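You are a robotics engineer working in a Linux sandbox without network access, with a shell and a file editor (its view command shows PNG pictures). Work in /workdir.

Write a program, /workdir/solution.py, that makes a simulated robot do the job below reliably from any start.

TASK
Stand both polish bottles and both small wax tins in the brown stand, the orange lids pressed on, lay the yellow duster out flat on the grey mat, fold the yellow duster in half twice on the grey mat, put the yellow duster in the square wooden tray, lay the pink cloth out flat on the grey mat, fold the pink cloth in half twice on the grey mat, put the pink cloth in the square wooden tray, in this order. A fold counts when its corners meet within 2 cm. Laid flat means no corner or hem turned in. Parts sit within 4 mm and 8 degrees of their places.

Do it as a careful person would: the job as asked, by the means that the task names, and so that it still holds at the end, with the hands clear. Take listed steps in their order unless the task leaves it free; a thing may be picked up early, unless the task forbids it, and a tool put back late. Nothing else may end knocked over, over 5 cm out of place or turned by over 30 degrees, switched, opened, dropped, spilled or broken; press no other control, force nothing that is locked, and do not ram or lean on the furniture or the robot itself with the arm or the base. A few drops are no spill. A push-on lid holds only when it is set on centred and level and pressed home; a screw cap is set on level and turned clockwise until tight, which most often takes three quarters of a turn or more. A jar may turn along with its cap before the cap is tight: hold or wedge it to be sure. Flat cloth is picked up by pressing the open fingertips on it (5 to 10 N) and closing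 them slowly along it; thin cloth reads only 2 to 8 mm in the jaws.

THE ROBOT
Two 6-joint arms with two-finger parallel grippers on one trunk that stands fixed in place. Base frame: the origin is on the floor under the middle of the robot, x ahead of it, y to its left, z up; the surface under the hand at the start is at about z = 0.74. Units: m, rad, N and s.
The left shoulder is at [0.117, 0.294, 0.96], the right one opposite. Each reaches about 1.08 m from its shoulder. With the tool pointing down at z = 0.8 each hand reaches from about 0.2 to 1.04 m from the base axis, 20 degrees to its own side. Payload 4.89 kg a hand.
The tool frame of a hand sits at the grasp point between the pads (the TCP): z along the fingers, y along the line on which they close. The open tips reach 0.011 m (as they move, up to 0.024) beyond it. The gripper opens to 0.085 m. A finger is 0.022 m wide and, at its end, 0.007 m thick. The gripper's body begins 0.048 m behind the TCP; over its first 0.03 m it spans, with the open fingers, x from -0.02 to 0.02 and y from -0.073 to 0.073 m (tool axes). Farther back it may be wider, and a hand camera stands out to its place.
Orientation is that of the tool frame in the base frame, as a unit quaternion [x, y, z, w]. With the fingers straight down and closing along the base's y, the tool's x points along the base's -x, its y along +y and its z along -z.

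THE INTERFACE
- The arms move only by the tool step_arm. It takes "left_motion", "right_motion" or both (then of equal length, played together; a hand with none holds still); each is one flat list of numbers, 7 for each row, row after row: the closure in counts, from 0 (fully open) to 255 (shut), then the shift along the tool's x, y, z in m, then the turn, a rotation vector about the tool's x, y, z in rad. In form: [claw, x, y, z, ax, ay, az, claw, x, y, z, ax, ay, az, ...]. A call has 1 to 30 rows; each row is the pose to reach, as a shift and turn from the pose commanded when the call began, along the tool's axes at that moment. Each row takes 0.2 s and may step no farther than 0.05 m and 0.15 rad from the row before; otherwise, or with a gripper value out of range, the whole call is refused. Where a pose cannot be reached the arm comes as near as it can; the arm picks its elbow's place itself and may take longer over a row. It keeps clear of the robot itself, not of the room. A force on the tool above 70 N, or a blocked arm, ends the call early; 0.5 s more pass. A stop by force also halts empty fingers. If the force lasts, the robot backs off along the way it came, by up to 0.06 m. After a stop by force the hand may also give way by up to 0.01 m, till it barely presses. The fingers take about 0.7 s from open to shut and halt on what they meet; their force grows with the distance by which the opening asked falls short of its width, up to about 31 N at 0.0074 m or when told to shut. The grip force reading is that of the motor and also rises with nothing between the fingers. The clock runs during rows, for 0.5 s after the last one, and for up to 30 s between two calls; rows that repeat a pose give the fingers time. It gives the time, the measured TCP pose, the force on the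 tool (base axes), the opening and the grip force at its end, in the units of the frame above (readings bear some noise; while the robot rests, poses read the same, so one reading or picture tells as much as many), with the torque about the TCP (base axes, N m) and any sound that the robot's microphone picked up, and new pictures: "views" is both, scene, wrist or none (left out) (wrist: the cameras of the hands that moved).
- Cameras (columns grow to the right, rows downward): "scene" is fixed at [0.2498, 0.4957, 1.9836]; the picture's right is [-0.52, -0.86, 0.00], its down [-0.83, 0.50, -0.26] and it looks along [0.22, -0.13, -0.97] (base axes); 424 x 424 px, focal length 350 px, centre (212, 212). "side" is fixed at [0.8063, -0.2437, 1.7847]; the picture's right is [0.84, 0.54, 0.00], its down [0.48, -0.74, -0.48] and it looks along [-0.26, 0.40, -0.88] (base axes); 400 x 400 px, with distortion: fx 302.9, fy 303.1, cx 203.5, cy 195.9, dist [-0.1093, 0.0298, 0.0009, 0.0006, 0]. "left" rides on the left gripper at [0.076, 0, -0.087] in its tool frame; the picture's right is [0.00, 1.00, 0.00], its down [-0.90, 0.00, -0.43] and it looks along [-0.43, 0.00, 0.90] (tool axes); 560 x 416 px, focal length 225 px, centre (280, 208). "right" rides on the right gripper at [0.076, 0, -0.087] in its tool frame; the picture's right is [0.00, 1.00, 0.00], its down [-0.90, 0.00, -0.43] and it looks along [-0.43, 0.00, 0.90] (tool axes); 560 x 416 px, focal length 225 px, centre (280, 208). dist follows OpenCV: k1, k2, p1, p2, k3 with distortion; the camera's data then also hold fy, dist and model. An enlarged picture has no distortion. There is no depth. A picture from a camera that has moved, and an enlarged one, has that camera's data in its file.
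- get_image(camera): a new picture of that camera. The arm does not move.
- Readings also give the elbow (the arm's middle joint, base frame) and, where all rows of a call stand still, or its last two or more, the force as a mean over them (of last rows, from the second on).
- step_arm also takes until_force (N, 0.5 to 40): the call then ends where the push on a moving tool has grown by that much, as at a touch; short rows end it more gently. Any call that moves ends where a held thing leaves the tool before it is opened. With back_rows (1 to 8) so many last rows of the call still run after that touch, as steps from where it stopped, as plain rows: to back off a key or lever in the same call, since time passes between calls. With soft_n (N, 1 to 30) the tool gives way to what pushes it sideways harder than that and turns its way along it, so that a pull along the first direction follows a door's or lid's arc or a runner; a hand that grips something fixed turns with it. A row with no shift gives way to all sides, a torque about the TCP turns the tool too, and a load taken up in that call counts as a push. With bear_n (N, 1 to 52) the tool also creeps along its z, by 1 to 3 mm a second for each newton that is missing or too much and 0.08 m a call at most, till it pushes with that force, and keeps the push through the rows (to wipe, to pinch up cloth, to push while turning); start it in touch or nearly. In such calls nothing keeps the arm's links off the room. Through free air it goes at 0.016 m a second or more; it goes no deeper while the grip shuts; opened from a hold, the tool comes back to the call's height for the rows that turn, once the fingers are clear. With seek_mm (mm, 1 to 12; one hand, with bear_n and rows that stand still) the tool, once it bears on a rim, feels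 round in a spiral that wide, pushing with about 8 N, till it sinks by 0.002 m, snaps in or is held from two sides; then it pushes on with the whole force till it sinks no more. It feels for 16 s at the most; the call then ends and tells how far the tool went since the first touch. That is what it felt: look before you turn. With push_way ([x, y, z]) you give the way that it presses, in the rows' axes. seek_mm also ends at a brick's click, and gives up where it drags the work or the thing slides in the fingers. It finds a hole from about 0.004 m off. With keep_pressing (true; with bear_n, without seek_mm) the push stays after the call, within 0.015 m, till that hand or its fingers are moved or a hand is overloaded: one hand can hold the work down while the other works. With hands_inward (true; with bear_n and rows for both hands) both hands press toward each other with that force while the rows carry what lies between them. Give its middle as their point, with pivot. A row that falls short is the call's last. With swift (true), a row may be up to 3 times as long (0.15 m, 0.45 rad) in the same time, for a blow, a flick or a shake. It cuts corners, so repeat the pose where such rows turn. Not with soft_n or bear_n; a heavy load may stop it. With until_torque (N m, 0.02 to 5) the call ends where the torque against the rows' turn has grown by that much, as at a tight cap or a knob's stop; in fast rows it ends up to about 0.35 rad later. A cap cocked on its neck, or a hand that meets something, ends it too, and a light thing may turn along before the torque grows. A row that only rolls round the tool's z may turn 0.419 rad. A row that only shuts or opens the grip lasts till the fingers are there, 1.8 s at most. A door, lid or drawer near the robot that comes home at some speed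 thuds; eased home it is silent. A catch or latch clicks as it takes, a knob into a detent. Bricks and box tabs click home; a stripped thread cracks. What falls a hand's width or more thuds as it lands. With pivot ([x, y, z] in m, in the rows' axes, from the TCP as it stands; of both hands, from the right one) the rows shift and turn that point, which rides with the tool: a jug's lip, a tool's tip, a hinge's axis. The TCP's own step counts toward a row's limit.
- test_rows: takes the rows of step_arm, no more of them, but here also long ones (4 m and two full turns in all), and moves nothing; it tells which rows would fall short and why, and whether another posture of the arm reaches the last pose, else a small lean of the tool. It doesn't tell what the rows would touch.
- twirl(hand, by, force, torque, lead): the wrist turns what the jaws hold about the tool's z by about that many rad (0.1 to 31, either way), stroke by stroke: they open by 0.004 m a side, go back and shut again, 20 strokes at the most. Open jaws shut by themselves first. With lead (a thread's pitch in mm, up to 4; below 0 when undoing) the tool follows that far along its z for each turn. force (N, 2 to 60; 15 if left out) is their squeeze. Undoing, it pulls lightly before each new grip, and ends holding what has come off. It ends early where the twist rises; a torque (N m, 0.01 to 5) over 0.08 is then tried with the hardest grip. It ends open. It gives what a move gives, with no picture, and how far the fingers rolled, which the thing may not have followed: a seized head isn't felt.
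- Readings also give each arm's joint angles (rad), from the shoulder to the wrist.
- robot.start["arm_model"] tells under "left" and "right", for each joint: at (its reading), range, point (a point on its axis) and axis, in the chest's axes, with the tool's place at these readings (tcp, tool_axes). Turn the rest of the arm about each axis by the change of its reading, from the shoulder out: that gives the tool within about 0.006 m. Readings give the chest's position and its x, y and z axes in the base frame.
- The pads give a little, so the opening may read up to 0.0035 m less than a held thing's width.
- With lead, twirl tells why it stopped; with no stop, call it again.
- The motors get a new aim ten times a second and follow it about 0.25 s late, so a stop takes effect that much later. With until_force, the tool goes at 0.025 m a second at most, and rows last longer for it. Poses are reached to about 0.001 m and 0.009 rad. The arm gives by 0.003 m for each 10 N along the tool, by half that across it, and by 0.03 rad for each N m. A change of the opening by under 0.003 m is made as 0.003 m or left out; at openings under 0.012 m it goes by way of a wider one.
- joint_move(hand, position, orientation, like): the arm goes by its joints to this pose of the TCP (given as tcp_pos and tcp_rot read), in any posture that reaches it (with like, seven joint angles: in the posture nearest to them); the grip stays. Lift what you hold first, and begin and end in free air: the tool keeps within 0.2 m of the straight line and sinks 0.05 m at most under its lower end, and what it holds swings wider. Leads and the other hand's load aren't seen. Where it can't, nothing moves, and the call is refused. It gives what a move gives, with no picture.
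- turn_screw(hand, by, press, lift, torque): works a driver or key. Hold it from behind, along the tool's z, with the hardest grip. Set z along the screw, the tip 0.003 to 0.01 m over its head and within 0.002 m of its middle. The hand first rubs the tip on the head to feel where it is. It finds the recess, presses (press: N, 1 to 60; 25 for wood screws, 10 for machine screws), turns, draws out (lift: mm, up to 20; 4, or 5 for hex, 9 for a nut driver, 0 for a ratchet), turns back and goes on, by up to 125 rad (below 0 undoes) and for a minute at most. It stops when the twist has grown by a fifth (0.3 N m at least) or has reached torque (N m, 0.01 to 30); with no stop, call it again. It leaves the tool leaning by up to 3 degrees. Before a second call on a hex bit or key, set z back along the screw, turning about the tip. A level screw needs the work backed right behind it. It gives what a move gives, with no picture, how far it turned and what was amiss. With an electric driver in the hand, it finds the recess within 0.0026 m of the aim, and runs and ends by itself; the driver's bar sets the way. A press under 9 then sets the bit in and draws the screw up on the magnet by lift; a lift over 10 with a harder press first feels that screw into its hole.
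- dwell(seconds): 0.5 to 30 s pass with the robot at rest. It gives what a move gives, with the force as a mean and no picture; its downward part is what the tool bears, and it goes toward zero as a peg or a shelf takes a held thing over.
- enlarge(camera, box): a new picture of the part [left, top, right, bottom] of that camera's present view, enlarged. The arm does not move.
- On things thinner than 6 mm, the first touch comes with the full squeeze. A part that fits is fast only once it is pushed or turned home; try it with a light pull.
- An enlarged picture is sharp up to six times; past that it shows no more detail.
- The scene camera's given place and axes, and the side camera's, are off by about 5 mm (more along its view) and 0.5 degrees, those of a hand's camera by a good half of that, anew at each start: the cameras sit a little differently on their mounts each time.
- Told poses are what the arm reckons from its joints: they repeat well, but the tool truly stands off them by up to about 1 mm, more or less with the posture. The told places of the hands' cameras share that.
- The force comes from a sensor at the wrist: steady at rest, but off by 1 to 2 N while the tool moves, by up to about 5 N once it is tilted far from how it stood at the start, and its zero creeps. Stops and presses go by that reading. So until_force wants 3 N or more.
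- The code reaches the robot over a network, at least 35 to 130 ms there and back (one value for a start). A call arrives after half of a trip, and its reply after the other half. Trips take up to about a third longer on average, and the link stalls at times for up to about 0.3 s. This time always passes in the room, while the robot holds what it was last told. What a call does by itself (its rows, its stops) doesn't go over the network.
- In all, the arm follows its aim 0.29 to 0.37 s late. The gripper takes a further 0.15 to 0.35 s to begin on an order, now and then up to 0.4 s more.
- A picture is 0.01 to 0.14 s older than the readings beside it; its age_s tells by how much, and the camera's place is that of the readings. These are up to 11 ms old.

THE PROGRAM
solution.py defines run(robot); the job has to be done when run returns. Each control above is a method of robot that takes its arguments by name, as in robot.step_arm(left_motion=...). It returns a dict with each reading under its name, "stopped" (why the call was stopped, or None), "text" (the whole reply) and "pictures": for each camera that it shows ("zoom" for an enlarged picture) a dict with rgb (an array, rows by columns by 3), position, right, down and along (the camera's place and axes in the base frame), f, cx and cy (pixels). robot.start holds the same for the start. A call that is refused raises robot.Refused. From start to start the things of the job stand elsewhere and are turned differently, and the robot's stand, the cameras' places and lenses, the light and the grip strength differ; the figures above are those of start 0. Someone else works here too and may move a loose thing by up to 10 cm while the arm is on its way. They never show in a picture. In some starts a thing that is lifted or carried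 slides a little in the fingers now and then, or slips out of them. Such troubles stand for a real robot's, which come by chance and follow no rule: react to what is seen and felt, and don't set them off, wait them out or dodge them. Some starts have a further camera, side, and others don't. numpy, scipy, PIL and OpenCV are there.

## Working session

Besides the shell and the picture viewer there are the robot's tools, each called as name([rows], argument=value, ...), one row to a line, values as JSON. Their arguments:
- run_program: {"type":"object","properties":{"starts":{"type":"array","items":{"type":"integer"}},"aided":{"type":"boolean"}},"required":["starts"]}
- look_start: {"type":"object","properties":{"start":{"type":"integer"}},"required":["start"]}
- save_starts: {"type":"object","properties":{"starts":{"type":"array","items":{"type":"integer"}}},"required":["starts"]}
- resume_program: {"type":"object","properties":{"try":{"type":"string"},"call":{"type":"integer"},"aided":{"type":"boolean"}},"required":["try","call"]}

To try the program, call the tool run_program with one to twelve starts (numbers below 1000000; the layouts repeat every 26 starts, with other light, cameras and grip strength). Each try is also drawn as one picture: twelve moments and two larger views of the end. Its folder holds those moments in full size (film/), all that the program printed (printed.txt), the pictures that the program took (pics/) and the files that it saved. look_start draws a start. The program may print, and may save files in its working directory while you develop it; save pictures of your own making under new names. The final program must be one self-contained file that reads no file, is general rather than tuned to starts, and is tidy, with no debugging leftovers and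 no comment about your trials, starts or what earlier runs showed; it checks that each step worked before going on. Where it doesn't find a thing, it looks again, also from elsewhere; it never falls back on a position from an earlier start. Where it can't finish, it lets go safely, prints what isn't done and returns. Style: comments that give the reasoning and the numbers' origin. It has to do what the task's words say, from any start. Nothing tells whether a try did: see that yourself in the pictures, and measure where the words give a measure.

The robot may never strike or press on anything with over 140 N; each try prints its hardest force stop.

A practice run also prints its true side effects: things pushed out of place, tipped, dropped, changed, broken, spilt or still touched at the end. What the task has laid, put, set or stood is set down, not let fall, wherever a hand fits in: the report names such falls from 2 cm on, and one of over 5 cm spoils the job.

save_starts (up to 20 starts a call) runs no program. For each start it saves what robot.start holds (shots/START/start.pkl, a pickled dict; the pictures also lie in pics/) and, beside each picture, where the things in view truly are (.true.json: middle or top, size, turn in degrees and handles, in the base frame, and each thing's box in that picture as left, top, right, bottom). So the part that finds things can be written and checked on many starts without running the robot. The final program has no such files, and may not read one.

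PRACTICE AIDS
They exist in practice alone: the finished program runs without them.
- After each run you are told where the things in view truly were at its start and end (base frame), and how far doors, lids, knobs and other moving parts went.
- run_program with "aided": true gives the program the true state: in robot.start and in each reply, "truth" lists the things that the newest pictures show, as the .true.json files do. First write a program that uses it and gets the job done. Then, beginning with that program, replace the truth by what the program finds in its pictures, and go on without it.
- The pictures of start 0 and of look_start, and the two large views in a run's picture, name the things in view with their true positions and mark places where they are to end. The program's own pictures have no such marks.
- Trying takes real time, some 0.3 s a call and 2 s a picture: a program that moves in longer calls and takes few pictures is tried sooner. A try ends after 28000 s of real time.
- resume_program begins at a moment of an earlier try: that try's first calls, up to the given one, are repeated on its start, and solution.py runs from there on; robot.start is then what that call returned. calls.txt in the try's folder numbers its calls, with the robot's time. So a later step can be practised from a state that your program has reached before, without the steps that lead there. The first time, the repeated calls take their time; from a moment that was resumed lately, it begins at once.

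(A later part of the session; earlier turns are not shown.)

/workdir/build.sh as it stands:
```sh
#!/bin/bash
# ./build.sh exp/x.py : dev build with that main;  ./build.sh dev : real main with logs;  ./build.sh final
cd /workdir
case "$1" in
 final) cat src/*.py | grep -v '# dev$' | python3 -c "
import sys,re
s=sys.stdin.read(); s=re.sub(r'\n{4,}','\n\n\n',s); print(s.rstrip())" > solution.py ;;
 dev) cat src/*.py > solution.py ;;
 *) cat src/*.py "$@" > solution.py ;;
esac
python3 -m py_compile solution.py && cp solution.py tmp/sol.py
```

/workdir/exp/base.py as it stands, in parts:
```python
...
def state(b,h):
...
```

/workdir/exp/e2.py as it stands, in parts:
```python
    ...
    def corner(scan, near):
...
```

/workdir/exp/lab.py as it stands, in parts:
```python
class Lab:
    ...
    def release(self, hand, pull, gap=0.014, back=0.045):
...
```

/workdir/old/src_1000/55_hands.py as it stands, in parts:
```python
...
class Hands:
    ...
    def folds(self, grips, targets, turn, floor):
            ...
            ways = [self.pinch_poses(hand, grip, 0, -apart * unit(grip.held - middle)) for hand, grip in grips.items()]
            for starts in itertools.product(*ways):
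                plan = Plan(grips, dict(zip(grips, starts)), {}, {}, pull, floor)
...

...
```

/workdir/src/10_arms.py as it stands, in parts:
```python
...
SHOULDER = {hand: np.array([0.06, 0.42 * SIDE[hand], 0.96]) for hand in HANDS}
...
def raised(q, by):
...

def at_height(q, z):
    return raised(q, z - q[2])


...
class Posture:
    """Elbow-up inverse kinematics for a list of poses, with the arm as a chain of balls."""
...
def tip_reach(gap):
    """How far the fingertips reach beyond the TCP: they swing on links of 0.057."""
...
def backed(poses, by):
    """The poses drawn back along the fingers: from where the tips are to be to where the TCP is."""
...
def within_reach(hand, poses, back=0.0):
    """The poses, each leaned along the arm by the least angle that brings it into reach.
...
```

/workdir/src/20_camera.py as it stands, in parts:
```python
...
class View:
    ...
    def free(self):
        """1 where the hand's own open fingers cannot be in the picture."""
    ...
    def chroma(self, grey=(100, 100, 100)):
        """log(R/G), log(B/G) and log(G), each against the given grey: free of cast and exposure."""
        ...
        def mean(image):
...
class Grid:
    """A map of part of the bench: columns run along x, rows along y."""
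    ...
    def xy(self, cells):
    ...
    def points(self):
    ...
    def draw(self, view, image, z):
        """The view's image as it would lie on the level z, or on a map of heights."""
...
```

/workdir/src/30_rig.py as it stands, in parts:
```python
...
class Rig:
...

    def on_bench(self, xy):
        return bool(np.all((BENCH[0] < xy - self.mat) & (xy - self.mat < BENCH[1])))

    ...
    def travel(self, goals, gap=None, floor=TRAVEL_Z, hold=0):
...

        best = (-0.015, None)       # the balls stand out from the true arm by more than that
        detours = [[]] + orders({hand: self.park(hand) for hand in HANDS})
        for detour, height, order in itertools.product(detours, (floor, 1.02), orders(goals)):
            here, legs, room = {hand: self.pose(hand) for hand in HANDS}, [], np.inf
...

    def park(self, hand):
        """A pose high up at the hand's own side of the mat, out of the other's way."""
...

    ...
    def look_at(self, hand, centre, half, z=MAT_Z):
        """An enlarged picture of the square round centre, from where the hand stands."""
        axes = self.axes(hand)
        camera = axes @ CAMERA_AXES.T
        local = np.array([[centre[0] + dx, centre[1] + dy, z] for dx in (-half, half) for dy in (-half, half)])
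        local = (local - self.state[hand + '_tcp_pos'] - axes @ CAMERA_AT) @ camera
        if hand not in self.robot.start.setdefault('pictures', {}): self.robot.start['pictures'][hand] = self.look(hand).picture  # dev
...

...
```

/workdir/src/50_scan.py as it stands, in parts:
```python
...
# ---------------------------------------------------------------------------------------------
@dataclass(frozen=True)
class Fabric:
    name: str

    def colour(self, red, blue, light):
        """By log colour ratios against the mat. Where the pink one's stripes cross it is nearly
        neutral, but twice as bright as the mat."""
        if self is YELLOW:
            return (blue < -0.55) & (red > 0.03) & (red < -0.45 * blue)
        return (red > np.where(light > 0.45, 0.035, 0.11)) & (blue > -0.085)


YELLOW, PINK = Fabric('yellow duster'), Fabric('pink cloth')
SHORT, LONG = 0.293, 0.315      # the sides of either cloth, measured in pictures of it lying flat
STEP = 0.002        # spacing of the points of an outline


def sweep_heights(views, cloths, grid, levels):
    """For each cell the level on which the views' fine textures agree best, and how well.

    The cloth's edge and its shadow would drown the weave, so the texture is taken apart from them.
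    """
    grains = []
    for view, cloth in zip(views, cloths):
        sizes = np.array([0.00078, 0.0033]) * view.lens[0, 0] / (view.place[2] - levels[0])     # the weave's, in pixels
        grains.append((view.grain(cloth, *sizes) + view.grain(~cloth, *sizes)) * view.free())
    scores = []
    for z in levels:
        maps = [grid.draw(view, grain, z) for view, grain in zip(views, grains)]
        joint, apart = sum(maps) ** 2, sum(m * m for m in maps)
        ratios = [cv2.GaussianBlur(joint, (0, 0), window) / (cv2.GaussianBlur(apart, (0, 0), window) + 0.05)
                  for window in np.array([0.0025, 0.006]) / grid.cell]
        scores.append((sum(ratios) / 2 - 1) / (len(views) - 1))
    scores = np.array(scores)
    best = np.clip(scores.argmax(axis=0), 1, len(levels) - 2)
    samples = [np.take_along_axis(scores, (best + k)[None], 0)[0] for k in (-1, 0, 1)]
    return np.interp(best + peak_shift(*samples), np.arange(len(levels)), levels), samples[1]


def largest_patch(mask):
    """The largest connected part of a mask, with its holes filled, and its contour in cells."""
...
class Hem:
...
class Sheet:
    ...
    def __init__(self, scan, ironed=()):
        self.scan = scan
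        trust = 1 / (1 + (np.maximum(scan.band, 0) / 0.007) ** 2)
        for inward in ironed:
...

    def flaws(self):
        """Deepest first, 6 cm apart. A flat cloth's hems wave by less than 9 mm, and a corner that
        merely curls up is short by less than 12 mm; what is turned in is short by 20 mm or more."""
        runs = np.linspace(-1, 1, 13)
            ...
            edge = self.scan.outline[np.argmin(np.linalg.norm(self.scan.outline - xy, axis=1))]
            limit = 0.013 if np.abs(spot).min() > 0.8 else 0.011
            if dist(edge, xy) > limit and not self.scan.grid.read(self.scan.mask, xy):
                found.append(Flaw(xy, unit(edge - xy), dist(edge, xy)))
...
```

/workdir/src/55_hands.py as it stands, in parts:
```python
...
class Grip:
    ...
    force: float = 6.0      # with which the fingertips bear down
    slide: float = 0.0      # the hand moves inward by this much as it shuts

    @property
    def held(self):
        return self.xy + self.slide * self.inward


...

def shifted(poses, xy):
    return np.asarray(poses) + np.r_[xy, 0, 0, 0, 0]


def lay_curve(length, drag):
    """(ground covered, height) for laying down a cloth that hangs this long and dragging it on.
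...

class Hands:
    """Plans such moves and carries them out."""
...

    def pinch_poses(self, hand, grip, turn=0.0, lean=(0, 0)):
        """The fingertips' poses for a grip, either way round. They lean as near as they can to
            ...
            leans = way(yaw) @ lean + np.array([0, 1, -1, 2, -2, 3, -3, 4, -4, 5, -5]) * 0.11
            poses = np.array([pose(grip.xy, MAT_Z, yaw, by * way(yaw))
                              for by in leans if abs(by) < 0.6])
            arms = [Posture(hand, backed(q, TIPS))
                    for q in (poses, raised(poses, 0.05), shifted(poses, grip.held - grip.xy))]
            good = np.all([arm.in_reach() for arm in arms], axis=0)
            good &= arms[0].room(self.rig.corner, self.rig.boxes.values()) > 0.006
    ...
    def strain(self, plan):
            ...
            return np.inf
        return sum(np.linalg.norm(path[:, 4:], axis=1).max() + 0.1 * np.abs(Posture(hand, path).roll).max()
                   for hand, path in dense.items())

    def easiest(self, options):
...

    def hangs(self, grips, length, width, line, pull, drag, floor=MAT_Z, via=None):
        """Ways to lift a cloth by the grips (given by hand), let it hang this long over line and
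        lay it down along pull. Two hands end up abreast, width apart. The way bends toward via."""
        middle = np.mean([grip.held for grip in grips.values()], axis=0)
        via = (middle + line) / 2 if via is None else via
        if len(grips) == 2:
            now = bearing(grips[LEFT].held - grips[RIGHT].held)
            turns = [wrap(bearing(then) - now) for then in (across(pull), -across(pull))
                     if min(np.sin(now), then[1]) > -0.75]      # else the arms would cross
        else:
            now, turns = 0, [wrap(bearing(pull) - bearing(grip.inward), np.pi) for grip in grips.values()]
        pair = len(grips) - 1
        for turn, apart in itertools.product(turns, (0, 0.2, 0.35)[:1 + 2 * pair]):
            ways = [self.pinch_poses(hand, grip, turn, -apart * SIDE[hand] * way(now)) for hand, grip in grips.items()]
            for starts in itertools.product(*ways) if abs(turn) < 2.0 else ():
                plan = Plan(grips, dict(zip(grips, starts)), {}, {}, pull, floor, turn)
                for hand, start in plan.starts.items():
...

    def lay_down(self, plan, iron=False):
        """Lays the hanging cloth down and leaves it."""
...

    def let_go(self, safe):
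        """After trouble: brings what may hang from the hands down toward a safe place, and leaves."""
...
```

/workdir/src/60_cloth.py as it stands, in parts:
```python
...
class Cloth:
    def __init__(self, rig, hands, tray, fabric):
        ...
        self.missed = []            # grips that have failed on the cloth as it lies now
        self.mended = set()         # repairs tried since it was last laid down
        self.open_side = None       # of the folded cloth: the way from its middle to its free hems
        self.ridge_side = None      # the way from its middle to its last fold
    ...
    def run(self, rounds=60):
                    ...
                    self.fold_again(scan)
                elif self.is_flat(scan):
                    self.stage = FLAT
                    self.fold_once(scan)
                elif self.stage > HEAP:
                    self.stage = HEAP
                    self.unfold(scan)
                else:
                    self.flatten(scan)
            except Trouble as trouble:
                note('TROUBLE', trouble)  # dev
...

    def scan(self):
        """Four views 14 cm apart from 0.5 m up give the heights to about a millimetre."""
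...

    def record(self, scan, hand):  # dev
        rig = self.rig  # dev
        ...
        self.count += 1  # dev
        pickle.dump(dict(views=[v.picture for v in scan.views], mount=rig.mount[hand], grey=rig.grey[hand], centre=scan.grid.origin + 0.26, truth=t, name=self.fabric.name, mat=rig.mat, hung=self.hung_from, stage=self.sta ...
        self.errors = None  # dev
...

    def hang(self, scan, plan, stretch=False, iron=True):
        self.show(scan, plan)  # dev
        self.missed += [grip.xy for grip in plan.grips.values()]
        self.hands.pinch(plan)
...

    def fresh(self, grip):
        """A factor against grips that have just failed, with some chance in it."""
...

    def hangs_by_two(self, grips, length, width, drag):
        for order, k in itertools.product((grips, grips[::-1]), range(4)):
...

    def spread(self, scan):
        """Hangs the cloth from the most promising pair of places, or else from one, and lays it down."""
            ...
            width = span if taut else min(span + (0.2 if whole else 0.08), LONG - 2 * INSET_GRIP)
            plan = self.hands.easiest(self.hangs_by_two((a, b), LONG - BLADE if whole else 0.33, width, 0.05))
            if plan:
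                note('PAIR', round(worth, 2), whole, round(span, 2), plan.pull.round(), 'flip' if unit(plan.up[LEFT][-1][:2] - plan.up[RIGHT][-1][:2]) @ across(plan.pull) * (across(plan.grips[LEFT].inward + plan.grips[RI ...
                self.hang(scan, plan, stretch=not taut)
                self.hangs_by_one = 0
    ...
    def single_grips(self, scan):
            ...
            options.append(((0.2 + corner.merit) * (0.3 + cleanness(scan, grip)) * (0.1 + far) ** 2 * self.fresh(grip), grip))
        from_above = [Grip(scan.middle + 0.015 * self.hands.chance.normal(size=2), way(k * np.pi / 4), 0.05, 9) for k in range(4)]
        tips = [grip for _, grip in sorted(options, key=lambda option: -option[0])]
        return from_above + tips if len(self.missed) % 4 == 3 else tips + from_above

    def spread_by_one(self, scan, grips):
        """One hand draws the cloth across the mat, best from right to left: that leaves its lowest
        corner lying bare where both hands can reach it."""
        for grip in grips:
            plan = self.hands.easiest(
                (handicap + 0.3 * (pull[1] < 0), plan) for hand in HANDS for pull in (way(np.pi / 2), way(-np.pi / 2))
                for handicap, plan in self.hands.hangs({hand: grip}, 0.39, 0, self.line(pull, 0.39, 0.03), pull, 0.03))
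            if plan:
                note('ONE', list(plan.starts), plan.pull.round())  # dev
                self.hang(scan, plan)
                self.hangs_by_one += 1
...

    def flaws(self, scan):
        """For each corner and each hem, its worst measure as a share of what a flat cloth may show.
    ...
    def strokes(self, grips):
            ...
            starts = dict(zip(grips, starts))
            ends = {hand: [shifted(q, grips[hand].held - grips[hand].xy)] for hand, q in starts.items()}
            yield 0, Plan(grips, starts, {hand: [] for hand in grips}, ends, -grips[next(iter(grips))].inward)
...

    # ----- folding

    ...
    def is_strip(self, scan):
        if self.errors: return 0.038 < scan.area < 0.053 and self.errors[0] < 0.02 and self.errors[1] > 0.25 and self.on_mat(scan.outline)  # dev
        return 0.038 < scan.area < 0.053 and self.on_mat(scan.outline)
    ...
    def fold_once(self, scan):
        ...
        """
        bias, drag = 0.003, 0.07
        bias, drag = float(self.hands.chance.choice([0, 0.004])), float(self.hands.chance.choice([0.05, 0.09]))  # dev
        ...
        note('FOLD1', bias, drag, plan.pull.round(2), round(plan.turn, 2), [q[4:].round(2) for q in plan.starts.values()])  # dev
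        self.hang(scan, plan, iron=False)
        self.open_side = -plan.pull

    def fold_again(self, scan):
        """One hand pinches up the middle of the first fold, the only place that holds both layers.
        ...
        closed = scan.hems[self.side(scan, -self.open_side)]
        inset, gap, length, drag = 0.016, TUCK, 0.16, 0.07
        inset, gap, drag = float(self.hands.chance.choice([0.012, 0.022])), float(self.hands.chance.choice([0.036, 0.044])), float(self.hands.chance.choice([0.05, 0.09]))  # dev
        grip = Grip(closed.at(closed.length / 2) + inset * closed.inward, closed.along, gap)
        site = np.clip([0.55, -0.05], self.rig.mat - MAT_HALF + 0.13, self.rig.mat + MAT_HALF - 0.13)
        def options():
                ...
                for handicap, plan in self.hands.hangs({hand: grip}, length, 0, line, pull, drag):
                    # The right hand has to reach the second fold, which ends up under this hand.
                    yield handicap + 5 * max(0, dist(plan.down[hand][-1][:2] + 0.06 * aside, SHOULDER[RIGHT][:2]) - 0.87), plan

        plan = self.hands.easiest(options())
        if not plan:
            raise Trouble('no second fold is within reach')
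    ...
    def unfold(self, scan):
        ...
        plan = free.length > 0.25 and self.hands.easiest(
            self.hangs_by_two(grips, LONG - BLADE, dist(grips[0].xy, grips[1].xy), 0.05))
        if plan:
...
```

View /workdir/tmp/m.png

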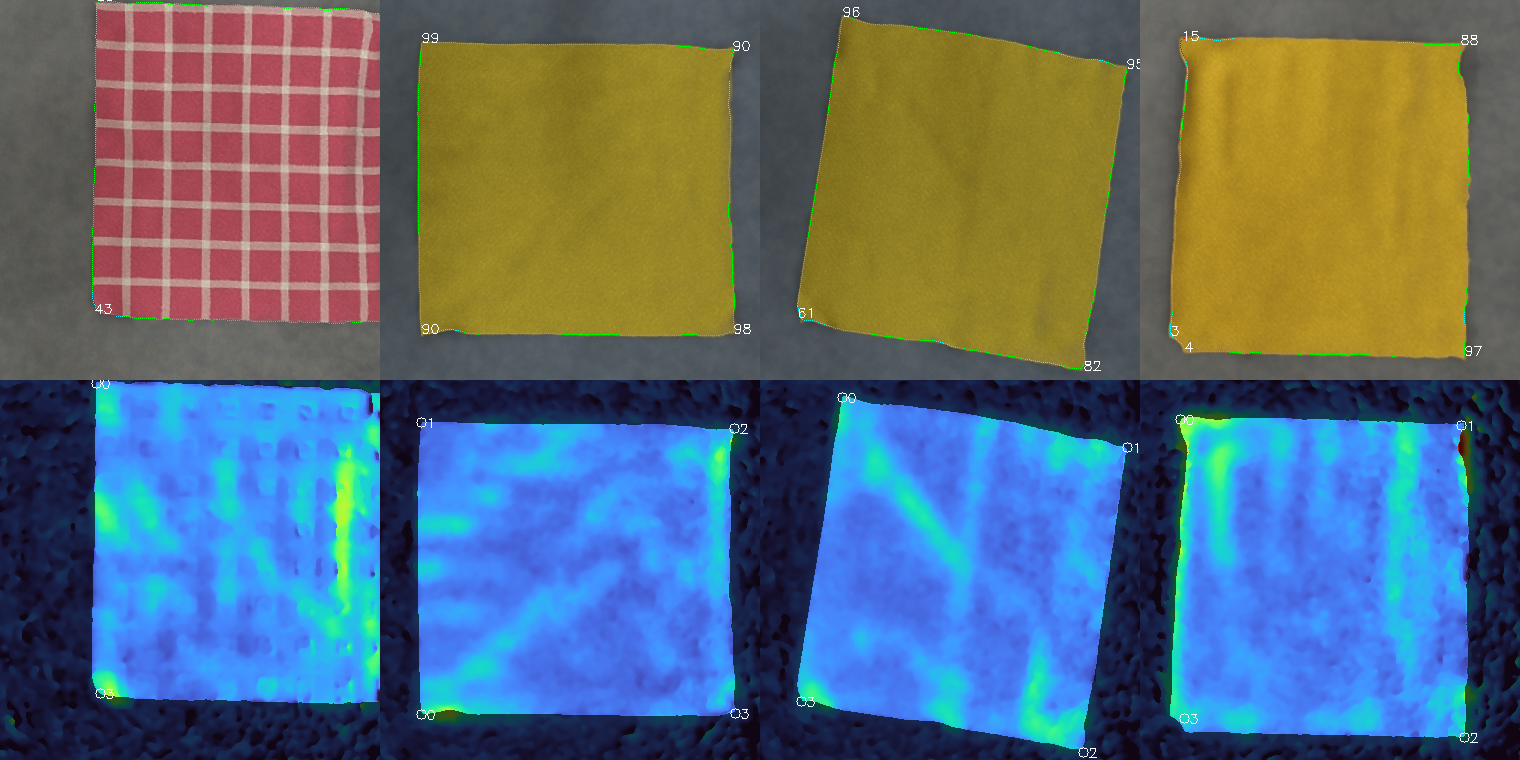

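```bash
cd /workdir; cat > tmp/ed.py <<'E'
def sub(path, old, new, count=1):
    path='src/'+path if not path.startswith(('src/','tmp/','exp/')) else path
    s=open(path).read()
    assert s.count(old)>=1, (path, old[:70])
    if count==1: assert s.count(old)==1, (path, old[:70], s.count(old))
    open(path,'w').write(s.replace(old,new))
def between(path, start, end, new):
    path='src/'+path
    s=open(path).read()
    assert s.count(start)==1,(path,start,s.count(start))
    i=s.index(start); j=s.index(end,i) if end else len(s)
    open(path,'w').write(s[:i]+new+s[j:])
E
python3 - <<'E'
import sys; sys.path.insert(0,'tmp')
from ed import *
# ---------------- rig
sub('30_rig.py','''        best = (-0.015, None)       # the balls stand out from the true arm by more than that
        detours = [[]] + orders({hand: self.park(hand) for hand in HANDS})
''','''        self.get_clear()
        best = (-0.015, None)       # the balls stand out from the true arm by more than that
        detours = [[]] + orders({hand: self.park(hand) for hand in HANDS})
        if len(goals) == 2:
            # The hands turn while they are still well apart.
            apart = 0.13 * unit(goals[LEFT][:2] - goals[RIGHT][:2])
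            wide = {hand: within_reach(hand, shifted(raised(goals[hand], 0.05), SIDE[hand] * apart)) for hand in HANDS}
            detours += [detour + order for detour in detours[:2] for order in orders(wide)]
''')
sub('30_rig.py','''    def park(self, hand):''','''    def get_clear(self):
        """Steps out of a tight spot, from which no free move would pass the test."""
        for _ in range(4):
            here = {hand: self.pose(hand) for hand in HANDS}
            if not -1 < self.clearance(here) < 0.003:
                return
            steps = [{**here, hand: within_reach(hand, shifted(raised(here[hand], 0.02), 0.03 * way(k * np.pi / 4)))}
                     for hand in HANDS for k in range(8)]
            note('  getclear', self.clearance(here))  # dev
            self.move(max(steps, key=self.clearance))

    def park(self, hand):''')
sub('55_hands.py','''def shifted(poses, xy):
    return np.asarray(poses) + np.r_[xy, 0, 0, 0, 0]


''','')
sub('10_arms.py','''def at_height(q, z):''','''def shifted(poses, xy):
    return np.asarray(poses) + np.r_[xy, 0, 0, 0, 0]


def at_height(q, z):''')
# ---------------- hands
sub('55_hands.py','''    slide: float = 0.0      # the hand moves inward by this much as it shuts

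    @property
    def held(self):
        return self.xy + self.slide * self.inward
''','''    tilt: float = 0.0       # the inner finger is the lower one by this angle
''')
between('55_hands.py','@dataclass\nclass Plan:','class Hands:','''@dataclass
class Plan:
    """A move with cloth for one hand or two: from the pinches up, and then down to the release."""
    grips: dict
    starts: dict
    up: dict
    down: dict
    pull: np.ndarray        # the way that the hands go at the end
    floor: float = MAT_Z
    turn: float = 0.0       # by how much the cloth is turned on the way
    hem: bool = False       # whether a hem is held, which has to be stroked down at the end

    def leads(self, side):
        """Whether that side of the cloth, as it lies now, is to the fore on the way down."""
        return way(bearing(side) + self.turn) @ self.pull > 0

    def stroke(self, end):
        """A hem keeps the bend that it had in the jaws; the rear finger lays it over and presses it."""
        half = max(grip.gap for grip in self.grips.values()) / 2
        return [at_height(shifted(end, (half + run) * self.pull), self.floor + z)
                for run, z in ((0, RELEASE_Z - 0.003), (0.010, 0.008), (0.015, 0.004), (0.015, -0.006))]

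    def whole(self):
        """All its poses, from a place over and beside the pinches on. Two hands may not get any
        farther apart than they began, so their way down is gone through that way as well."""
        paths = {}
        for hand, start in self.starts.items():
            down = [*self.down[hand], *(self.stroke(self.down[hand][-1])[2:3] if self.hem else [])]
            paths[hand] = [*self.approach(hand), start, *self.up[hand], *down]
            if len(self.starts) == 2 and self.widening() > 0.01:
                paths[hand] += list(shifted(down[::-1], self.up[hand][-1][:2] - down[0][:2]))
        return paths

    def widening(self):
        return dist(self.down[LEFT][0][:2], self.down[RIGHT][0][:2]) - dist(self.starts[LEFT][:2], self.starts[RIGHT][:2])

    def approach(self, hand):
        outward = self.starts[hand][:2] - np.mean([q[:2] for q in self.starts.values()], axis=0)
        aside = unit(outward) * np.clip(0.13 - np.linalg.norm(outward), 0, 0.05)
        return shifted(raised(self.starts[hand], 0.11), aside), raised(self.starts[hand], 0.05)


''')
sub('55_hands.py','def pinch_poses(self, hand, grip, turn=0.0, lean=(0, 0)):','def pinch_poses(self, hand, grip, turn=0.0, lean=(0, 0), slide=(0, 0)):')
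sub('55_hands.py','''            poses = np.array([pose(grip.xy, MAT_Z, yaw, by * way(yaw))
                              for by in leans if abs(by) < 0.6])
            arms = [Posture(hand, backed(q, TIPS))
                    for q in (poses, raised(poses, 0.05), shifted(poses, grip.held - grip.xy))]
''','''            poses = np.array([pose(grip.xy, MAT_Z, yaw, by * way(yaw) - grip.tilt * grip.inward)
                              for by in leans if abs(by) < 0.6])
            arms = [Posture(hand, backed(q, TIPS)) for q in (poses, raised(poses, 0.05), shifted(poses, slide))]
''')
sub('55_hands.py','''        return sum(np.linalg.norm(path[:, 4:], axis=1).max() + 0.1 * np.abs(Posture(hand, path).roll).max()
                   for hand, path in dense.items())
''','''        leans = [np.linalg.norm(path[:, 4:], axis=1).max() for path in dense.values()]
        rolls = [np.abs(Posture(hand, path).roll).max() for hand, path in dense.items()]
        return sum(leans) + 2 * max(0, max(leans) - 0.5) + 0.1 * sum(rolls)
''')
sub('55_hands.py',"[:60]:","[:120]:")
sub('55_hands.py','''    def hangs(self, grips, length, width, line, pull, drag, floor=MAT_Z, via=None):''','''    def slides(self, grip, slide):
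        """Ways for either hand to bear on the cloth at the grip and slide along the ground."""
        for hand in HANDS:
            for start in self.pinch_poses(hand, grip, slide=slide):
                yield 0, Plan({hand: grip}, {hand: start}, {hand: []}, {hand: [shifted(start, slide)]}, unit(slide))

    def hangs(self, grips, length, width, line, pull, drag, floor=MAT_Z, via=None, hem=False):''')
sub('55_hands.py','grip.held for grip','grip.xy for grip')
sub('55_hands.py','grips[LEFT].held - grips[RIGHT].held','grips[LEFT].xy - grips[RIGHT].xy')
sub('55_hands.py','grips[hand].held','grips[hand].xy')
sub('55_hands.py','''                     if min(np.sin(now), then[1]) > -0.75]      # else the arms would cross
        else:
            now, turns = 0, [wrap(bearing(pull) - bearing(grip.inward), np.pi) for grip in grips.values()]
''','''                     if min(np.sin(now), then[1]) > -0.75]      # else the arms would cross
            turns = [turn for turn in turns if abs(turn) < 2.0]
        else:
            now, turns = 0, [wrap(bearing(pull) - bearing(sense * grip.inward)) for grip in grips.values() for sense in (1, -1)]
''')
sub('55_hands.py',"itertools.product(*ways) if abs(turn) < 2.0 else ():","itertools.product(*ways):")
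sub('55_hands.py',"{}, {}, pull, floor, turn)","{}, {}, pull, floor, turn, hem)")
between('55_hands.py','    def lay_down(self, plan, iron=False):','    def let_go(self, safe):','''    def lay_down(self, plan):
        """Lays the hanging cloth down and leaves it."""
        rig, hands = self.rig, list(plan.starts)
        self.go(plan.down, 0.03)
        note('  laid', rig.state['time'], [rig.gap(h) for h in hands])  # dev
        self.peek(plan)  # dev
        rig.set_gap(hands, max(grip.gap for grip in plan.grips.values()), despite_loss=True)
        if plan.hem:
            self.go({hand: plan.stroke(self.tips(hand)) for hand in hands}, 0.005, until_force=4)
        rig.withdraw(hands, 0.09)

    def drag(self, plan):
        """Slides the cloth as it lies: the pads grip it better than the mat does."""
        (hand, grip), = plan.grips.items()
        self.hover(plan, grip.gap)
        self.press(plan.starts, grip.force)
        self.rig.move({hand: shifted(self.rig.pose(hand), plan.down[hand][0][:2] - grip.xy)},
                      step=0.01, despite_loss=True, bear_n=grip.force)
        self.rig.withdraw([hand], 0.07)

    def iron(self, plan):
        """The inner finger pins the cloth and stays put; the outer one, as the jaws open and the
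        hand follows, lays back what is turned over."""
        (hand, grip), = plan.grips.items()
        self.hover(plan, grip.gap)
        self.press(plan.starts, grip.force)
        start, rows = self.rig.pose(hand), []
        for run in np.arange(0.002, dist(plan.down[hand][0][:2], grip.xy) + 0.0005, 0.002):
            gap = grip.gap + 2 * run
            rise = tip_reach(gap) - tip_reach(grip.gap) + np.sin(grip.tilt) * run
            rows.append(np.r_[backed(shifted(start, run * plan.pull), rise), gap])
        self.rig.move({hand: rows}, despite_loss=True, bear_n=grip.force)
        self.peek(plan)  # dev
        self.rig.withdraw([hand], 0.07)

''')
# ---------------- scan
sub('50_scan.py','''        self.scan = scan
        trust''','''        self.scan, self.ironed = scan, ironed
        trust''')
sub('50_scan.py','''        """Deepest first, 6 cm apart. A flat cloth's hems wave by less than 9 mm, and a corner that
        merely curls up is short by less than 12 mm; what is turned in is short by 20 mm or more."""''','''        """Deepest first, 6 cm apart. A corner that is turned in is short by 14 mm or more, a hem
        by 20 mm. One that has been ironed may still curl up, and be short by up to 15 mm."""''')
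sub('50_scan.py','''            limit = 0.013 if np.abs(spot).min() > 0.8 else 0.011
''','''            limit = 0.0155 if any(unit(edge - xy) @ inward > 0.9 for inward in self.ironed) else 0.012
''')
# ---------------- cloth
sub('60_cloth.py','.held','.xy',0)
sub('60_cloth.py','''        self.mended = set()         # repairs tried since it was last laid down
''','''        self.dragged, self.ironed = [], []      # the sides treated since it was last laid down
        self.repairs = 0            # since then
        self.hangs_in_vain = 0      # of a cloth that lay open already
''')
between('60_cloth.py','    def scan(self):','    def record(self','''    def frame(self, hand):
        """The middle and half the size of a box round the cloth, from where the hand stands."""
        view, grid = self.rig.look(hand), Grid(self.place, 0.36, 0.003)
        colour = grid.draw(view, self.fabric.colour(*view.chroma(self.rig.grey[hand])) * view.free(), MAT_Z + 0.005)
        outline = grid.xy(largest_patch((colour > 0.5) & self.rig.on_bench(grid.points(), 0.05))[1])
        return (outline.max(axis=0) + outline.min(axis=0)) / 2, np.ptp(outline, axis=0) / 2 + 0.025

    def views(self, hand):
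        """Four views, a quarter of their height apart, give the heights to about a millimetre."""
        rig, views, half = self.rig, [], None
        for _ in range(3):
            rig.travel({hand: rig.vantage(hand, self.place, 0.5, 0.0, (0, min(0, rig.corner[1] - 0.3 - self.place[1]) - 0.07))}, JAW, hold=2)
            centre, half = self.frame(hand)
            moved, self.place = dist(centre, self.place), centre
            if moved < 0.07:
                break
        height = np.clip(3.3 * half.max(), 0.36, 0.5)
        aside = min(0, rig.corner[1] - 0.3 - self.place[1])     # room for the arm by the wall
        for k, (dx, dy) in enumerate(0.14 * height * np.array([(0, -1), (-1, 0), (0, 1), (0.85, 0)])):
            goal = rig.vantage(hand, self.place, height, 0.0, (dx, dy + aside))
            if rig.clearance({hand: goal}) > 0.005:
                if k or dist(goal[:3], rig.pose(hand)[:3]) > 0.03:
                    rig.travel({hand: goal}, JAW, hold=2)
                views.append(rig.look_at(hand, self.place, half + 0.01))
        if len(views) < 2:
            raise Trouble('no two views are to be had')
        return views, half

    def scan(self):
        for _ in range(3):
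            with suppress(Trouble):
                hand = self.watcher(self.place)
                views, half = self.views(hand)
                floor = TRAY_FLOOR if self.tray.holds(self.place) else MAT_Z
                scan = Scan(views, self.rig.grey[hand], self.fabric, self.place, half + 0.025, floor)
                # Cut off by the frame, it has been moved between the views.
                if np.all(np.abs(scan.outline - self.place) < half - 0.004) and scan.area > 0.006:
                    self.place = scan.middle
                    self.record(scan, hand)  # dev
                    return scan
                note('  badscan', half, np.abs(scan.outline - self.place).max(axis=0), scan.area)  # dev
            self.locate()
        raise Trouble('the %s could not be made out' % self.fabric.name)

''')
sub('60_cloth.py',"centre=scan.grid.origin + 0.26, truth=t","centre=scan.grid.origin + np.array(scan.grid.size) / 2000, half=np.array(scan.grid.size) / 2000, ironed=self.ironed, truth=t")
sub('30_rig.py','''    def on_bench(self, xy):
        return bool(np.all((BENCH[0] < xy - self.mat) & (xy - self.mat < BENCH[1])))''','''    def on_bench(self, xy, margin=0.0):
        return np.all((BENCH[0] - margin < xy - self.mat) & (xy - self.mat < BENCH[1] + margin), axis=-1)''')
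sub('30_rig.py','''        """An enlarged picture of the square round centre, from where the hand stands."""''','''        """An enlarged picture of the box round centre, from where the hand stands."""''')
sub('30_rig.py','''        local = np.array([[centre[0] + dx, centre[1] + dy, z] for dx in (-half, half) for dy in (-half, half)])
''','''        local = np.array([[*(centre + half * np.array(signs)), z] for signs in itertools.product((-1, 1), repeat=2)])
''')
between('60_cloth.py','    def hang(self, scan, plan','    def fresh(self','''    def hang(self, scan, plan):
        self.show(scan, plan)  # dev
        self.missed += [grip.xy for grip in plan.grips.values()]
        self.hands.pinch(plan)
        self.missed, self.dragged, self.ironed, self.repairs = [], [], [], 0
        self.hands.go(plan.up, 0.035)
        if len(plan.grips) == 2 and plan.widening() > 0.01:
            self.hands.stretch(plan)
        self.hands.lay_down(plan)
        self.hung_from = np.mean([path[-1][:2] for path in plan.down.values()], axis=0)
        hung = np.mean([path[0][2] for path in plan.down.values()]) - plan.floor - 0.025
        self.place = self.hung_from - (hung / 2 - 0.015) * plan.pull

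''')
between('60_cloth.py','    def hangs_by_two(self','    def spread(self','''    def hangs_by_two(self, grips, length, width, drags, hem=False):
        """The longer the drag, the surer is the lowest hem to unroll; drags come longest first."""
        for order, k, drag in itertools.product((grips, grips[::-1]), range(4), drags):
            pull = way(k * np.pi / 2)
            for handicap, plan in self.hands.hangs(dict(zip(HANDS, order)), length, width, self.line(pull, length, drag),
                                                   pull, drag, hem=hem):
                yield handicap + 8 * (drags[0] - drag), plan

''')
sub('60_cloth.py','''            plan = self.hands.easiest(self.hangs_by_two((a, b), LONG - BLADE if whole else 0.33, width, 0.05))
''','''            # Laid down with its other face up, the cloth has the held hem turned over. That is
            # worth it only now and then, to bring a stubborn fold from below to the top.
            lead = (a.inward + b.inward) * (1 if self.hangs_in_vain % 3 == 2 else -1)
            plan = self.hands.easiest(
                (handicap + 1.5 * (not plan.leads(lead)), plan)
                for handicap, plan in self.hangs_by_two((a, b), LONG - BLADE if whole else 0.33, width, (0.10, 0.05), True))
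''')
sub('60_cloth.py',"""'flip' if unit(plan.up[LEFT][-1][:2] - plan.up[RIGHT][-1][:2]) @ across(plan.pull) * (across(plan.grips[LEFT].inward + plan.grips[RIGHT].inward) @ (plan.grips[LEFT].xy - plan.grips[RIGHT].xy)) > 0 else 'plain')""","""'flip' if plan.leads(a.inward + b.inward) else 'plain', round(dist(plan.down[LEFT][0][:2], plan.down[LEFT][-1][:2]), 2))""")
sub('60_cloth.py',"self.hang(scan, plan, stretch=not taut)","self.hang(scan, plan)")
sub('60_cloth.py','''        from_above = [Grip(scan.middle + 0.015 * self.hands.chance.normal(size=2), way(k * np.pi / 4), 0.05, 9) for k in range(4)]
        tips = [grip for _, grip in sorted(options, key=lambda option: -option[0])]
        return from_above + tips if len(self.missed) % 4 == 3 else tips + from_above
''','''        tips = [grip for _, grip in sorted(options, key=lambda option: -option[0])]
        spot = scan.middle + 0.012 * self.hands.chance.normal(size=2)
        if tips and len(self.missed) < 2:
            spot = tips[0].xy + 0.03 * unit(scan.middle - tips[0].xy)
        from_above = [Grip(spot, way(k * np.pi / 4), 0.05, 9) for k in range(4)]
        # A tight heap only slides away from a finger at its edge.
        tight = scan.area < 0.25 * SHORT * LONG
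        return from_above + tips if (len(self.missed) % 3 < 2) == tight else tips + from_above
''')
sub('60_cloth.py','''                (handicap + 0.3 * (pull[1] < 0), plan) for hand in HANDS for pull in (way(np.pi / 2), way(-np.pi / 2))
                for handicap, plan in self.hands.hangs({hand: grip}, 0.39, 0, self.line(pull, 0.39, 0.03), pull, 0.03))''','''                (handicap + 0.4 * (pull[1] < 0) + 1.5 * plan.leads(grip.inward) * (grip.gap < 0.05), plan)
                for hand in HANDS for pull in (way(np.pi / 2), way(-np.pi / 2))
                for handicap, plan in self.hands.hangs({hand: grip}, 0.39, 0, self.line(pull, 0.39, 0.03), pull, 0.03, hem=True))''')
sub('60_cloth.py',"note('ONE', list(plan.starts), plan.pull.round())","note('ONE', list(plan.starts), plan.pull.round(), grip.gap, round(plan.turn, 1), plan.leads(grip.inward))")
between('60_cloth.py','    def flaws(self, scan):','    # ----- folding','''    def on_mat(self, points, margin=0.0):
        return bool(np.all(np.abs(points - self.rig.mat) < MAT_HALF - margin))

    def is_flat(self, scan):
        return scan.area > 0.95 * SHORT * LONG and not Sheet(scan, self.ironed).flaws()

    def flatten(self, scan):
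        """A crease outlasts hanging, so a cloth that is open but for its rim is mended where it lies.
        From above, a part turned under looks much like one turned over: each gets both cures."""
        sheet = Sheet(scan, self.ironed)
        flaws = sheet.flaws()
        note('  flaws', round(sheet.beyond, 3), [(round(f.depth, 3), round(np.degrees(bearing(-f.inward)))) for f in flaws])  # dev
        if scan.area > 0.76 * SHORT * LONG and sheet.beyond < 0.015 and flaws and flaws[0].depth < 0.085:
            self.repairs += 1
            if self.repairs < 8 and (self.draw_out(scan, flaws) or self.iron(scan, flaws)):
                return
            self.hangs_in_vain += 1
        self.spread(scan)

    def slide(self, scan, shift):
        """Slides the cloth by shift, with the fingers just behind its leading edge. False if out of reach."""
        ahead = (scan.outline - scan.middle) @ unit(shift)
        off_line = np.abs((scan.outline - scan.middle) @ across(unit(shift)))
        spot = scan.middle + (ahead[off_line < 0.02].max() - 0.05) * unit(shift)
        plan = self.hands.easiest(option for k in range(4)
                                  for option in self.hands.slides(Grip(spot, way(k * np.pi / 4), 0.03, 4), shift))
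        if plan:
            self.show(scan, plan)  # dev
            self.hands.drag(plan)
            self.place = self.place + shift
        return bool(plan)

    def draw_out(self, scan, flaws):
        """Slides the cloth away from its flaws: what is turned under stays behind and unrolls,
        at half the pace of the cloth."""
        open_flaws = [flaw for flaw in flaws if sum(flaw.inward @ inward > 0.9 for inward in self.dragged) < 1]
        best = (0.008, None)
        for angle, run in itertools.product(np.arange(16) * np.pi / 8, (0.05, 0.07, 0.09, 0.12)):
            shift = run * way(angle)
            gain = sum(np.clip(shift @ flaw.inward / 2 - 0.008, 0, flaw.depth + 0.008) for flaw in open_flaws)
            gain -= 0.3 * sum(np.clip(-shift @ flaw.inward / 2, 0, flaw.depth) for flaw in flaws)
            gain -= 0.04 * dist(scan.middle + shift, self.site) + 0.006 * (not self.on_mat(scan.outline + shift, 0.005))
            if gain > best[0] and self.on_mat(scan.outline[(scan.inward @ shift) < -0.3 * run] + shift, -0.012):
                best = (gain, shift)
        if best[1] is None:
            return False
        note('DRAG', best[1].round(3), round(best[0], 3))  # dev
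        self.dragged += [flaw.inward for flaw in open_flaws if best[1] @ flaw.inward > 0.03]
        return self.slide(scan, best[1])

    def iron(self, scan, flaws):
        """Lays back each flap from above; the pinning finger comes down 24 mm inside its free edge."""
        done = []
        for flaw in flaws[:5]:
            if any(flaw.inward @ inward > 0.9 for inward in self.ironed):
                continue
            pin, gap = np.clip(2 * flaw.depth + 0.024, 0.056, 0.14), 0.013
            grip = Grip(flaw.xy + (pin - gap / 2) * flaw.inward, flaw.inward, gap, 5, tilt=0.08)
            plan = self.hands.easiest(self.hands.slides(grip, -(min(pin, JAW - 0.002) - gap) / 2 * flaw.inward))
            if plan:
                note('IRON', round(flaw.depth, 3), round(np.degrees(bearing(-flaw.inward))), list(plan.starts))  # dev
                self.marks = getattr(self, 'marks', []) + list(plan.grips.values())  # dev
                self.hands.iron(plan)
                done.append(flaw.inward)
        self.show(scan, Plan(dict(enumerate(getattr(self, 'marks', []))), 0, 0, 0, 0)); self.marks = []  # dev
        self.ironed += done
        return bool(done)

    def bring_near(self, scan):
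        """Slides the cloth to the site, well on the mat and within reach of both hands."""
        note('NUDGE', (self.site - scan.middle).round(3))  # dev
        if dist(scan.middle, self.site) < 0.015 or not self.slide(scan, self.site - scan.middle):
            self.spread(scan)

''')
sub('60_cloth.py','''                elif self.is_flat(scan):
                    self.stage = FLAT
                    self.fold_once(scan)
                elif self.stage > HEAP:
                    self.stage = HEAP
                    self.unfold(scan)
                else:
                    self.flatten(scan)
''','''                elif self.is_flat(scan):
                    self.fold_once(scan)
                elif self.stage > HEAP and scan.area < 0.65 * SHORT * LONG:
                    self.stage = HEAP
                    self.unfold(scan)
                else:
                    self.stage = HEAP
                    self.flatten(scan)
''')
between('60_cloth.py','        bias, drag = 0.003, 0.07','    def fold_again','''        bias, drags = 0.003, (0.11, 0.08)
        bias = float(self.hands.chance.choice([0, 0.004]))  # dev
        coin = self.hands.chance.choice([0, 0.6], 2)  # dev

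        def options():
            for k, hem in enumerate(scan.hems):
                sides = scan.hems[k - 1], scan.hems[(k + 1) % 4]
                grips = [Grip(side.at(side.length / 2) + INSET_GRIP * side.inward + bias * hem.inward, side.along, TUCK)
                         for side in sides]
                curl = max(scan.peak(end, 0.03) for end in hem.ends)
                curl += coin[k % 2] / 25  # dev
                length = (sides[0].length + sides[1].length) / 4 - 0.012
                for handicap, plan in self.hangs_by_two(grips, length, dist(grips[0].xy, grips[1].xy), drags):
                    if plan.leads(-hem.inward):
                        yield handicap + 25 * curl, plan

        plan = self.on_mat(scan.outline, 0.004) and self.hands.easiest(options())
        if not plan or (dist(scan.middle, self.site) > 0.06 and max(np.hypot(*q[4:]) for q in plan.starts.values()) > 0.25):
            return self.bring_near(scan)
        self.stage = FLAT
        note('FOLD1', bias, round(dist(plan.down[LEFT][0][:2], plan.down[LEFT][-1][:2]), 3), 'span', round(dist(plan.grips[LEFT].xy, plan.grips[RIGHT].xy), 3), plan.pull.round(2), round(plan.turn, 2), [q[4:].round(2) for q in plan.starts.values()])  # dev
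        self.hang(scan, plan)
        self.open_side = -plan.pull

''')
sub('60_cloth.py','''        inset, gap, length, drag = 0.016, TUCK, 0.16, 0.07
        inset, gap, drag = float(self.hands.chance.choice([0.012, 0.022])), float(self.hands.chance.choice([0.036, 0.044])), float(self.hands.chance.choice([0.05, 0.09]))  # dev
''','''        inset, gap, length, drag = 0.016, TUCK, 0.16, 0.11
        inset = float(self.hands.chance.choice([0.013, 0.02]))  # dev
''')
sub('60_cloth.py','''                    # The right hand has to reach the second fold, which ends up under this hand.
                    yield handicap + 5 * max(0, dist(plan.down[hand][-1][:2] + 0.06 * aside, SHOULDER[RIGHT][:2]) - 0.87), plan
''','''                    # The right hand has to reach the second fold, which ends up under this hand.
                    reach = dist(plan.down[hand][-1][:2] + 0.06 * aside, SHOULDER[RIGHT][:2])
                    if abs(plan.turn) <= np.pi / 2:
                        yield handicap + 5 * max(0, reach - 0.87), plan
''')
sub('60_cloth.py','self.hang(scan, plan, iron=False)','self.hang(scan, plan)')
sub('60_cloth.py',"self.hangs_by_two(grips, LONG - BLADE, dist(grips[0].xy, grips[1].xy), 0.05))","self.hangs_by_two(grips, LONG - BLADE, dist(grips[0].xy, grips[1].xy), (0.10, 0.05), True))")
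sub('60_cloth.py',"self.errors[0] < 0.02 and","self.errors[0] < 0.023 and")
E
./build.sh dev; grep -n "held" src/5*.py src/6*.py; sed -n '/def unfold/,$p' src/60_cloth.py
```

```text
src/55_hands.py:55:    hem: bool = False       # whether a hem is held, which has to be stroked down at the end
src/60_cloth.py:291:            # Laid down with its other face up, the cloth has the held hem turned over. That is
    def unfold(self, scan):
        """Takes up the top layer alone, by pinches from above near its free corners."""
        free = scan.hems[self.side(scan, self.open_side)]
        grips = [Grip(free.at(run) + 0.02 * free.inward, free.along, 0.044, 9) for run in (0.035, free.length - 0.035)]
        note('UNFOLD', round(free.length, 3))  # dev
        if self.tray.holds(scan.middle): raise Spoiled  # dev
        plan = free.length > 0.25 and self.hands.easiest(
            self.hangs_by_two(grips, LONG - BLADE, dist(grips[0].xy, grips[1].xy), (0.10, 0.05), True))
        if plan:
            self.hang(scan, plan)
        else:
            self.spread_by_one(scan, sorted(grips, key=lambda grip: scan.peak(grip.xy, 0.02)) + self.single_grips(scan))
```

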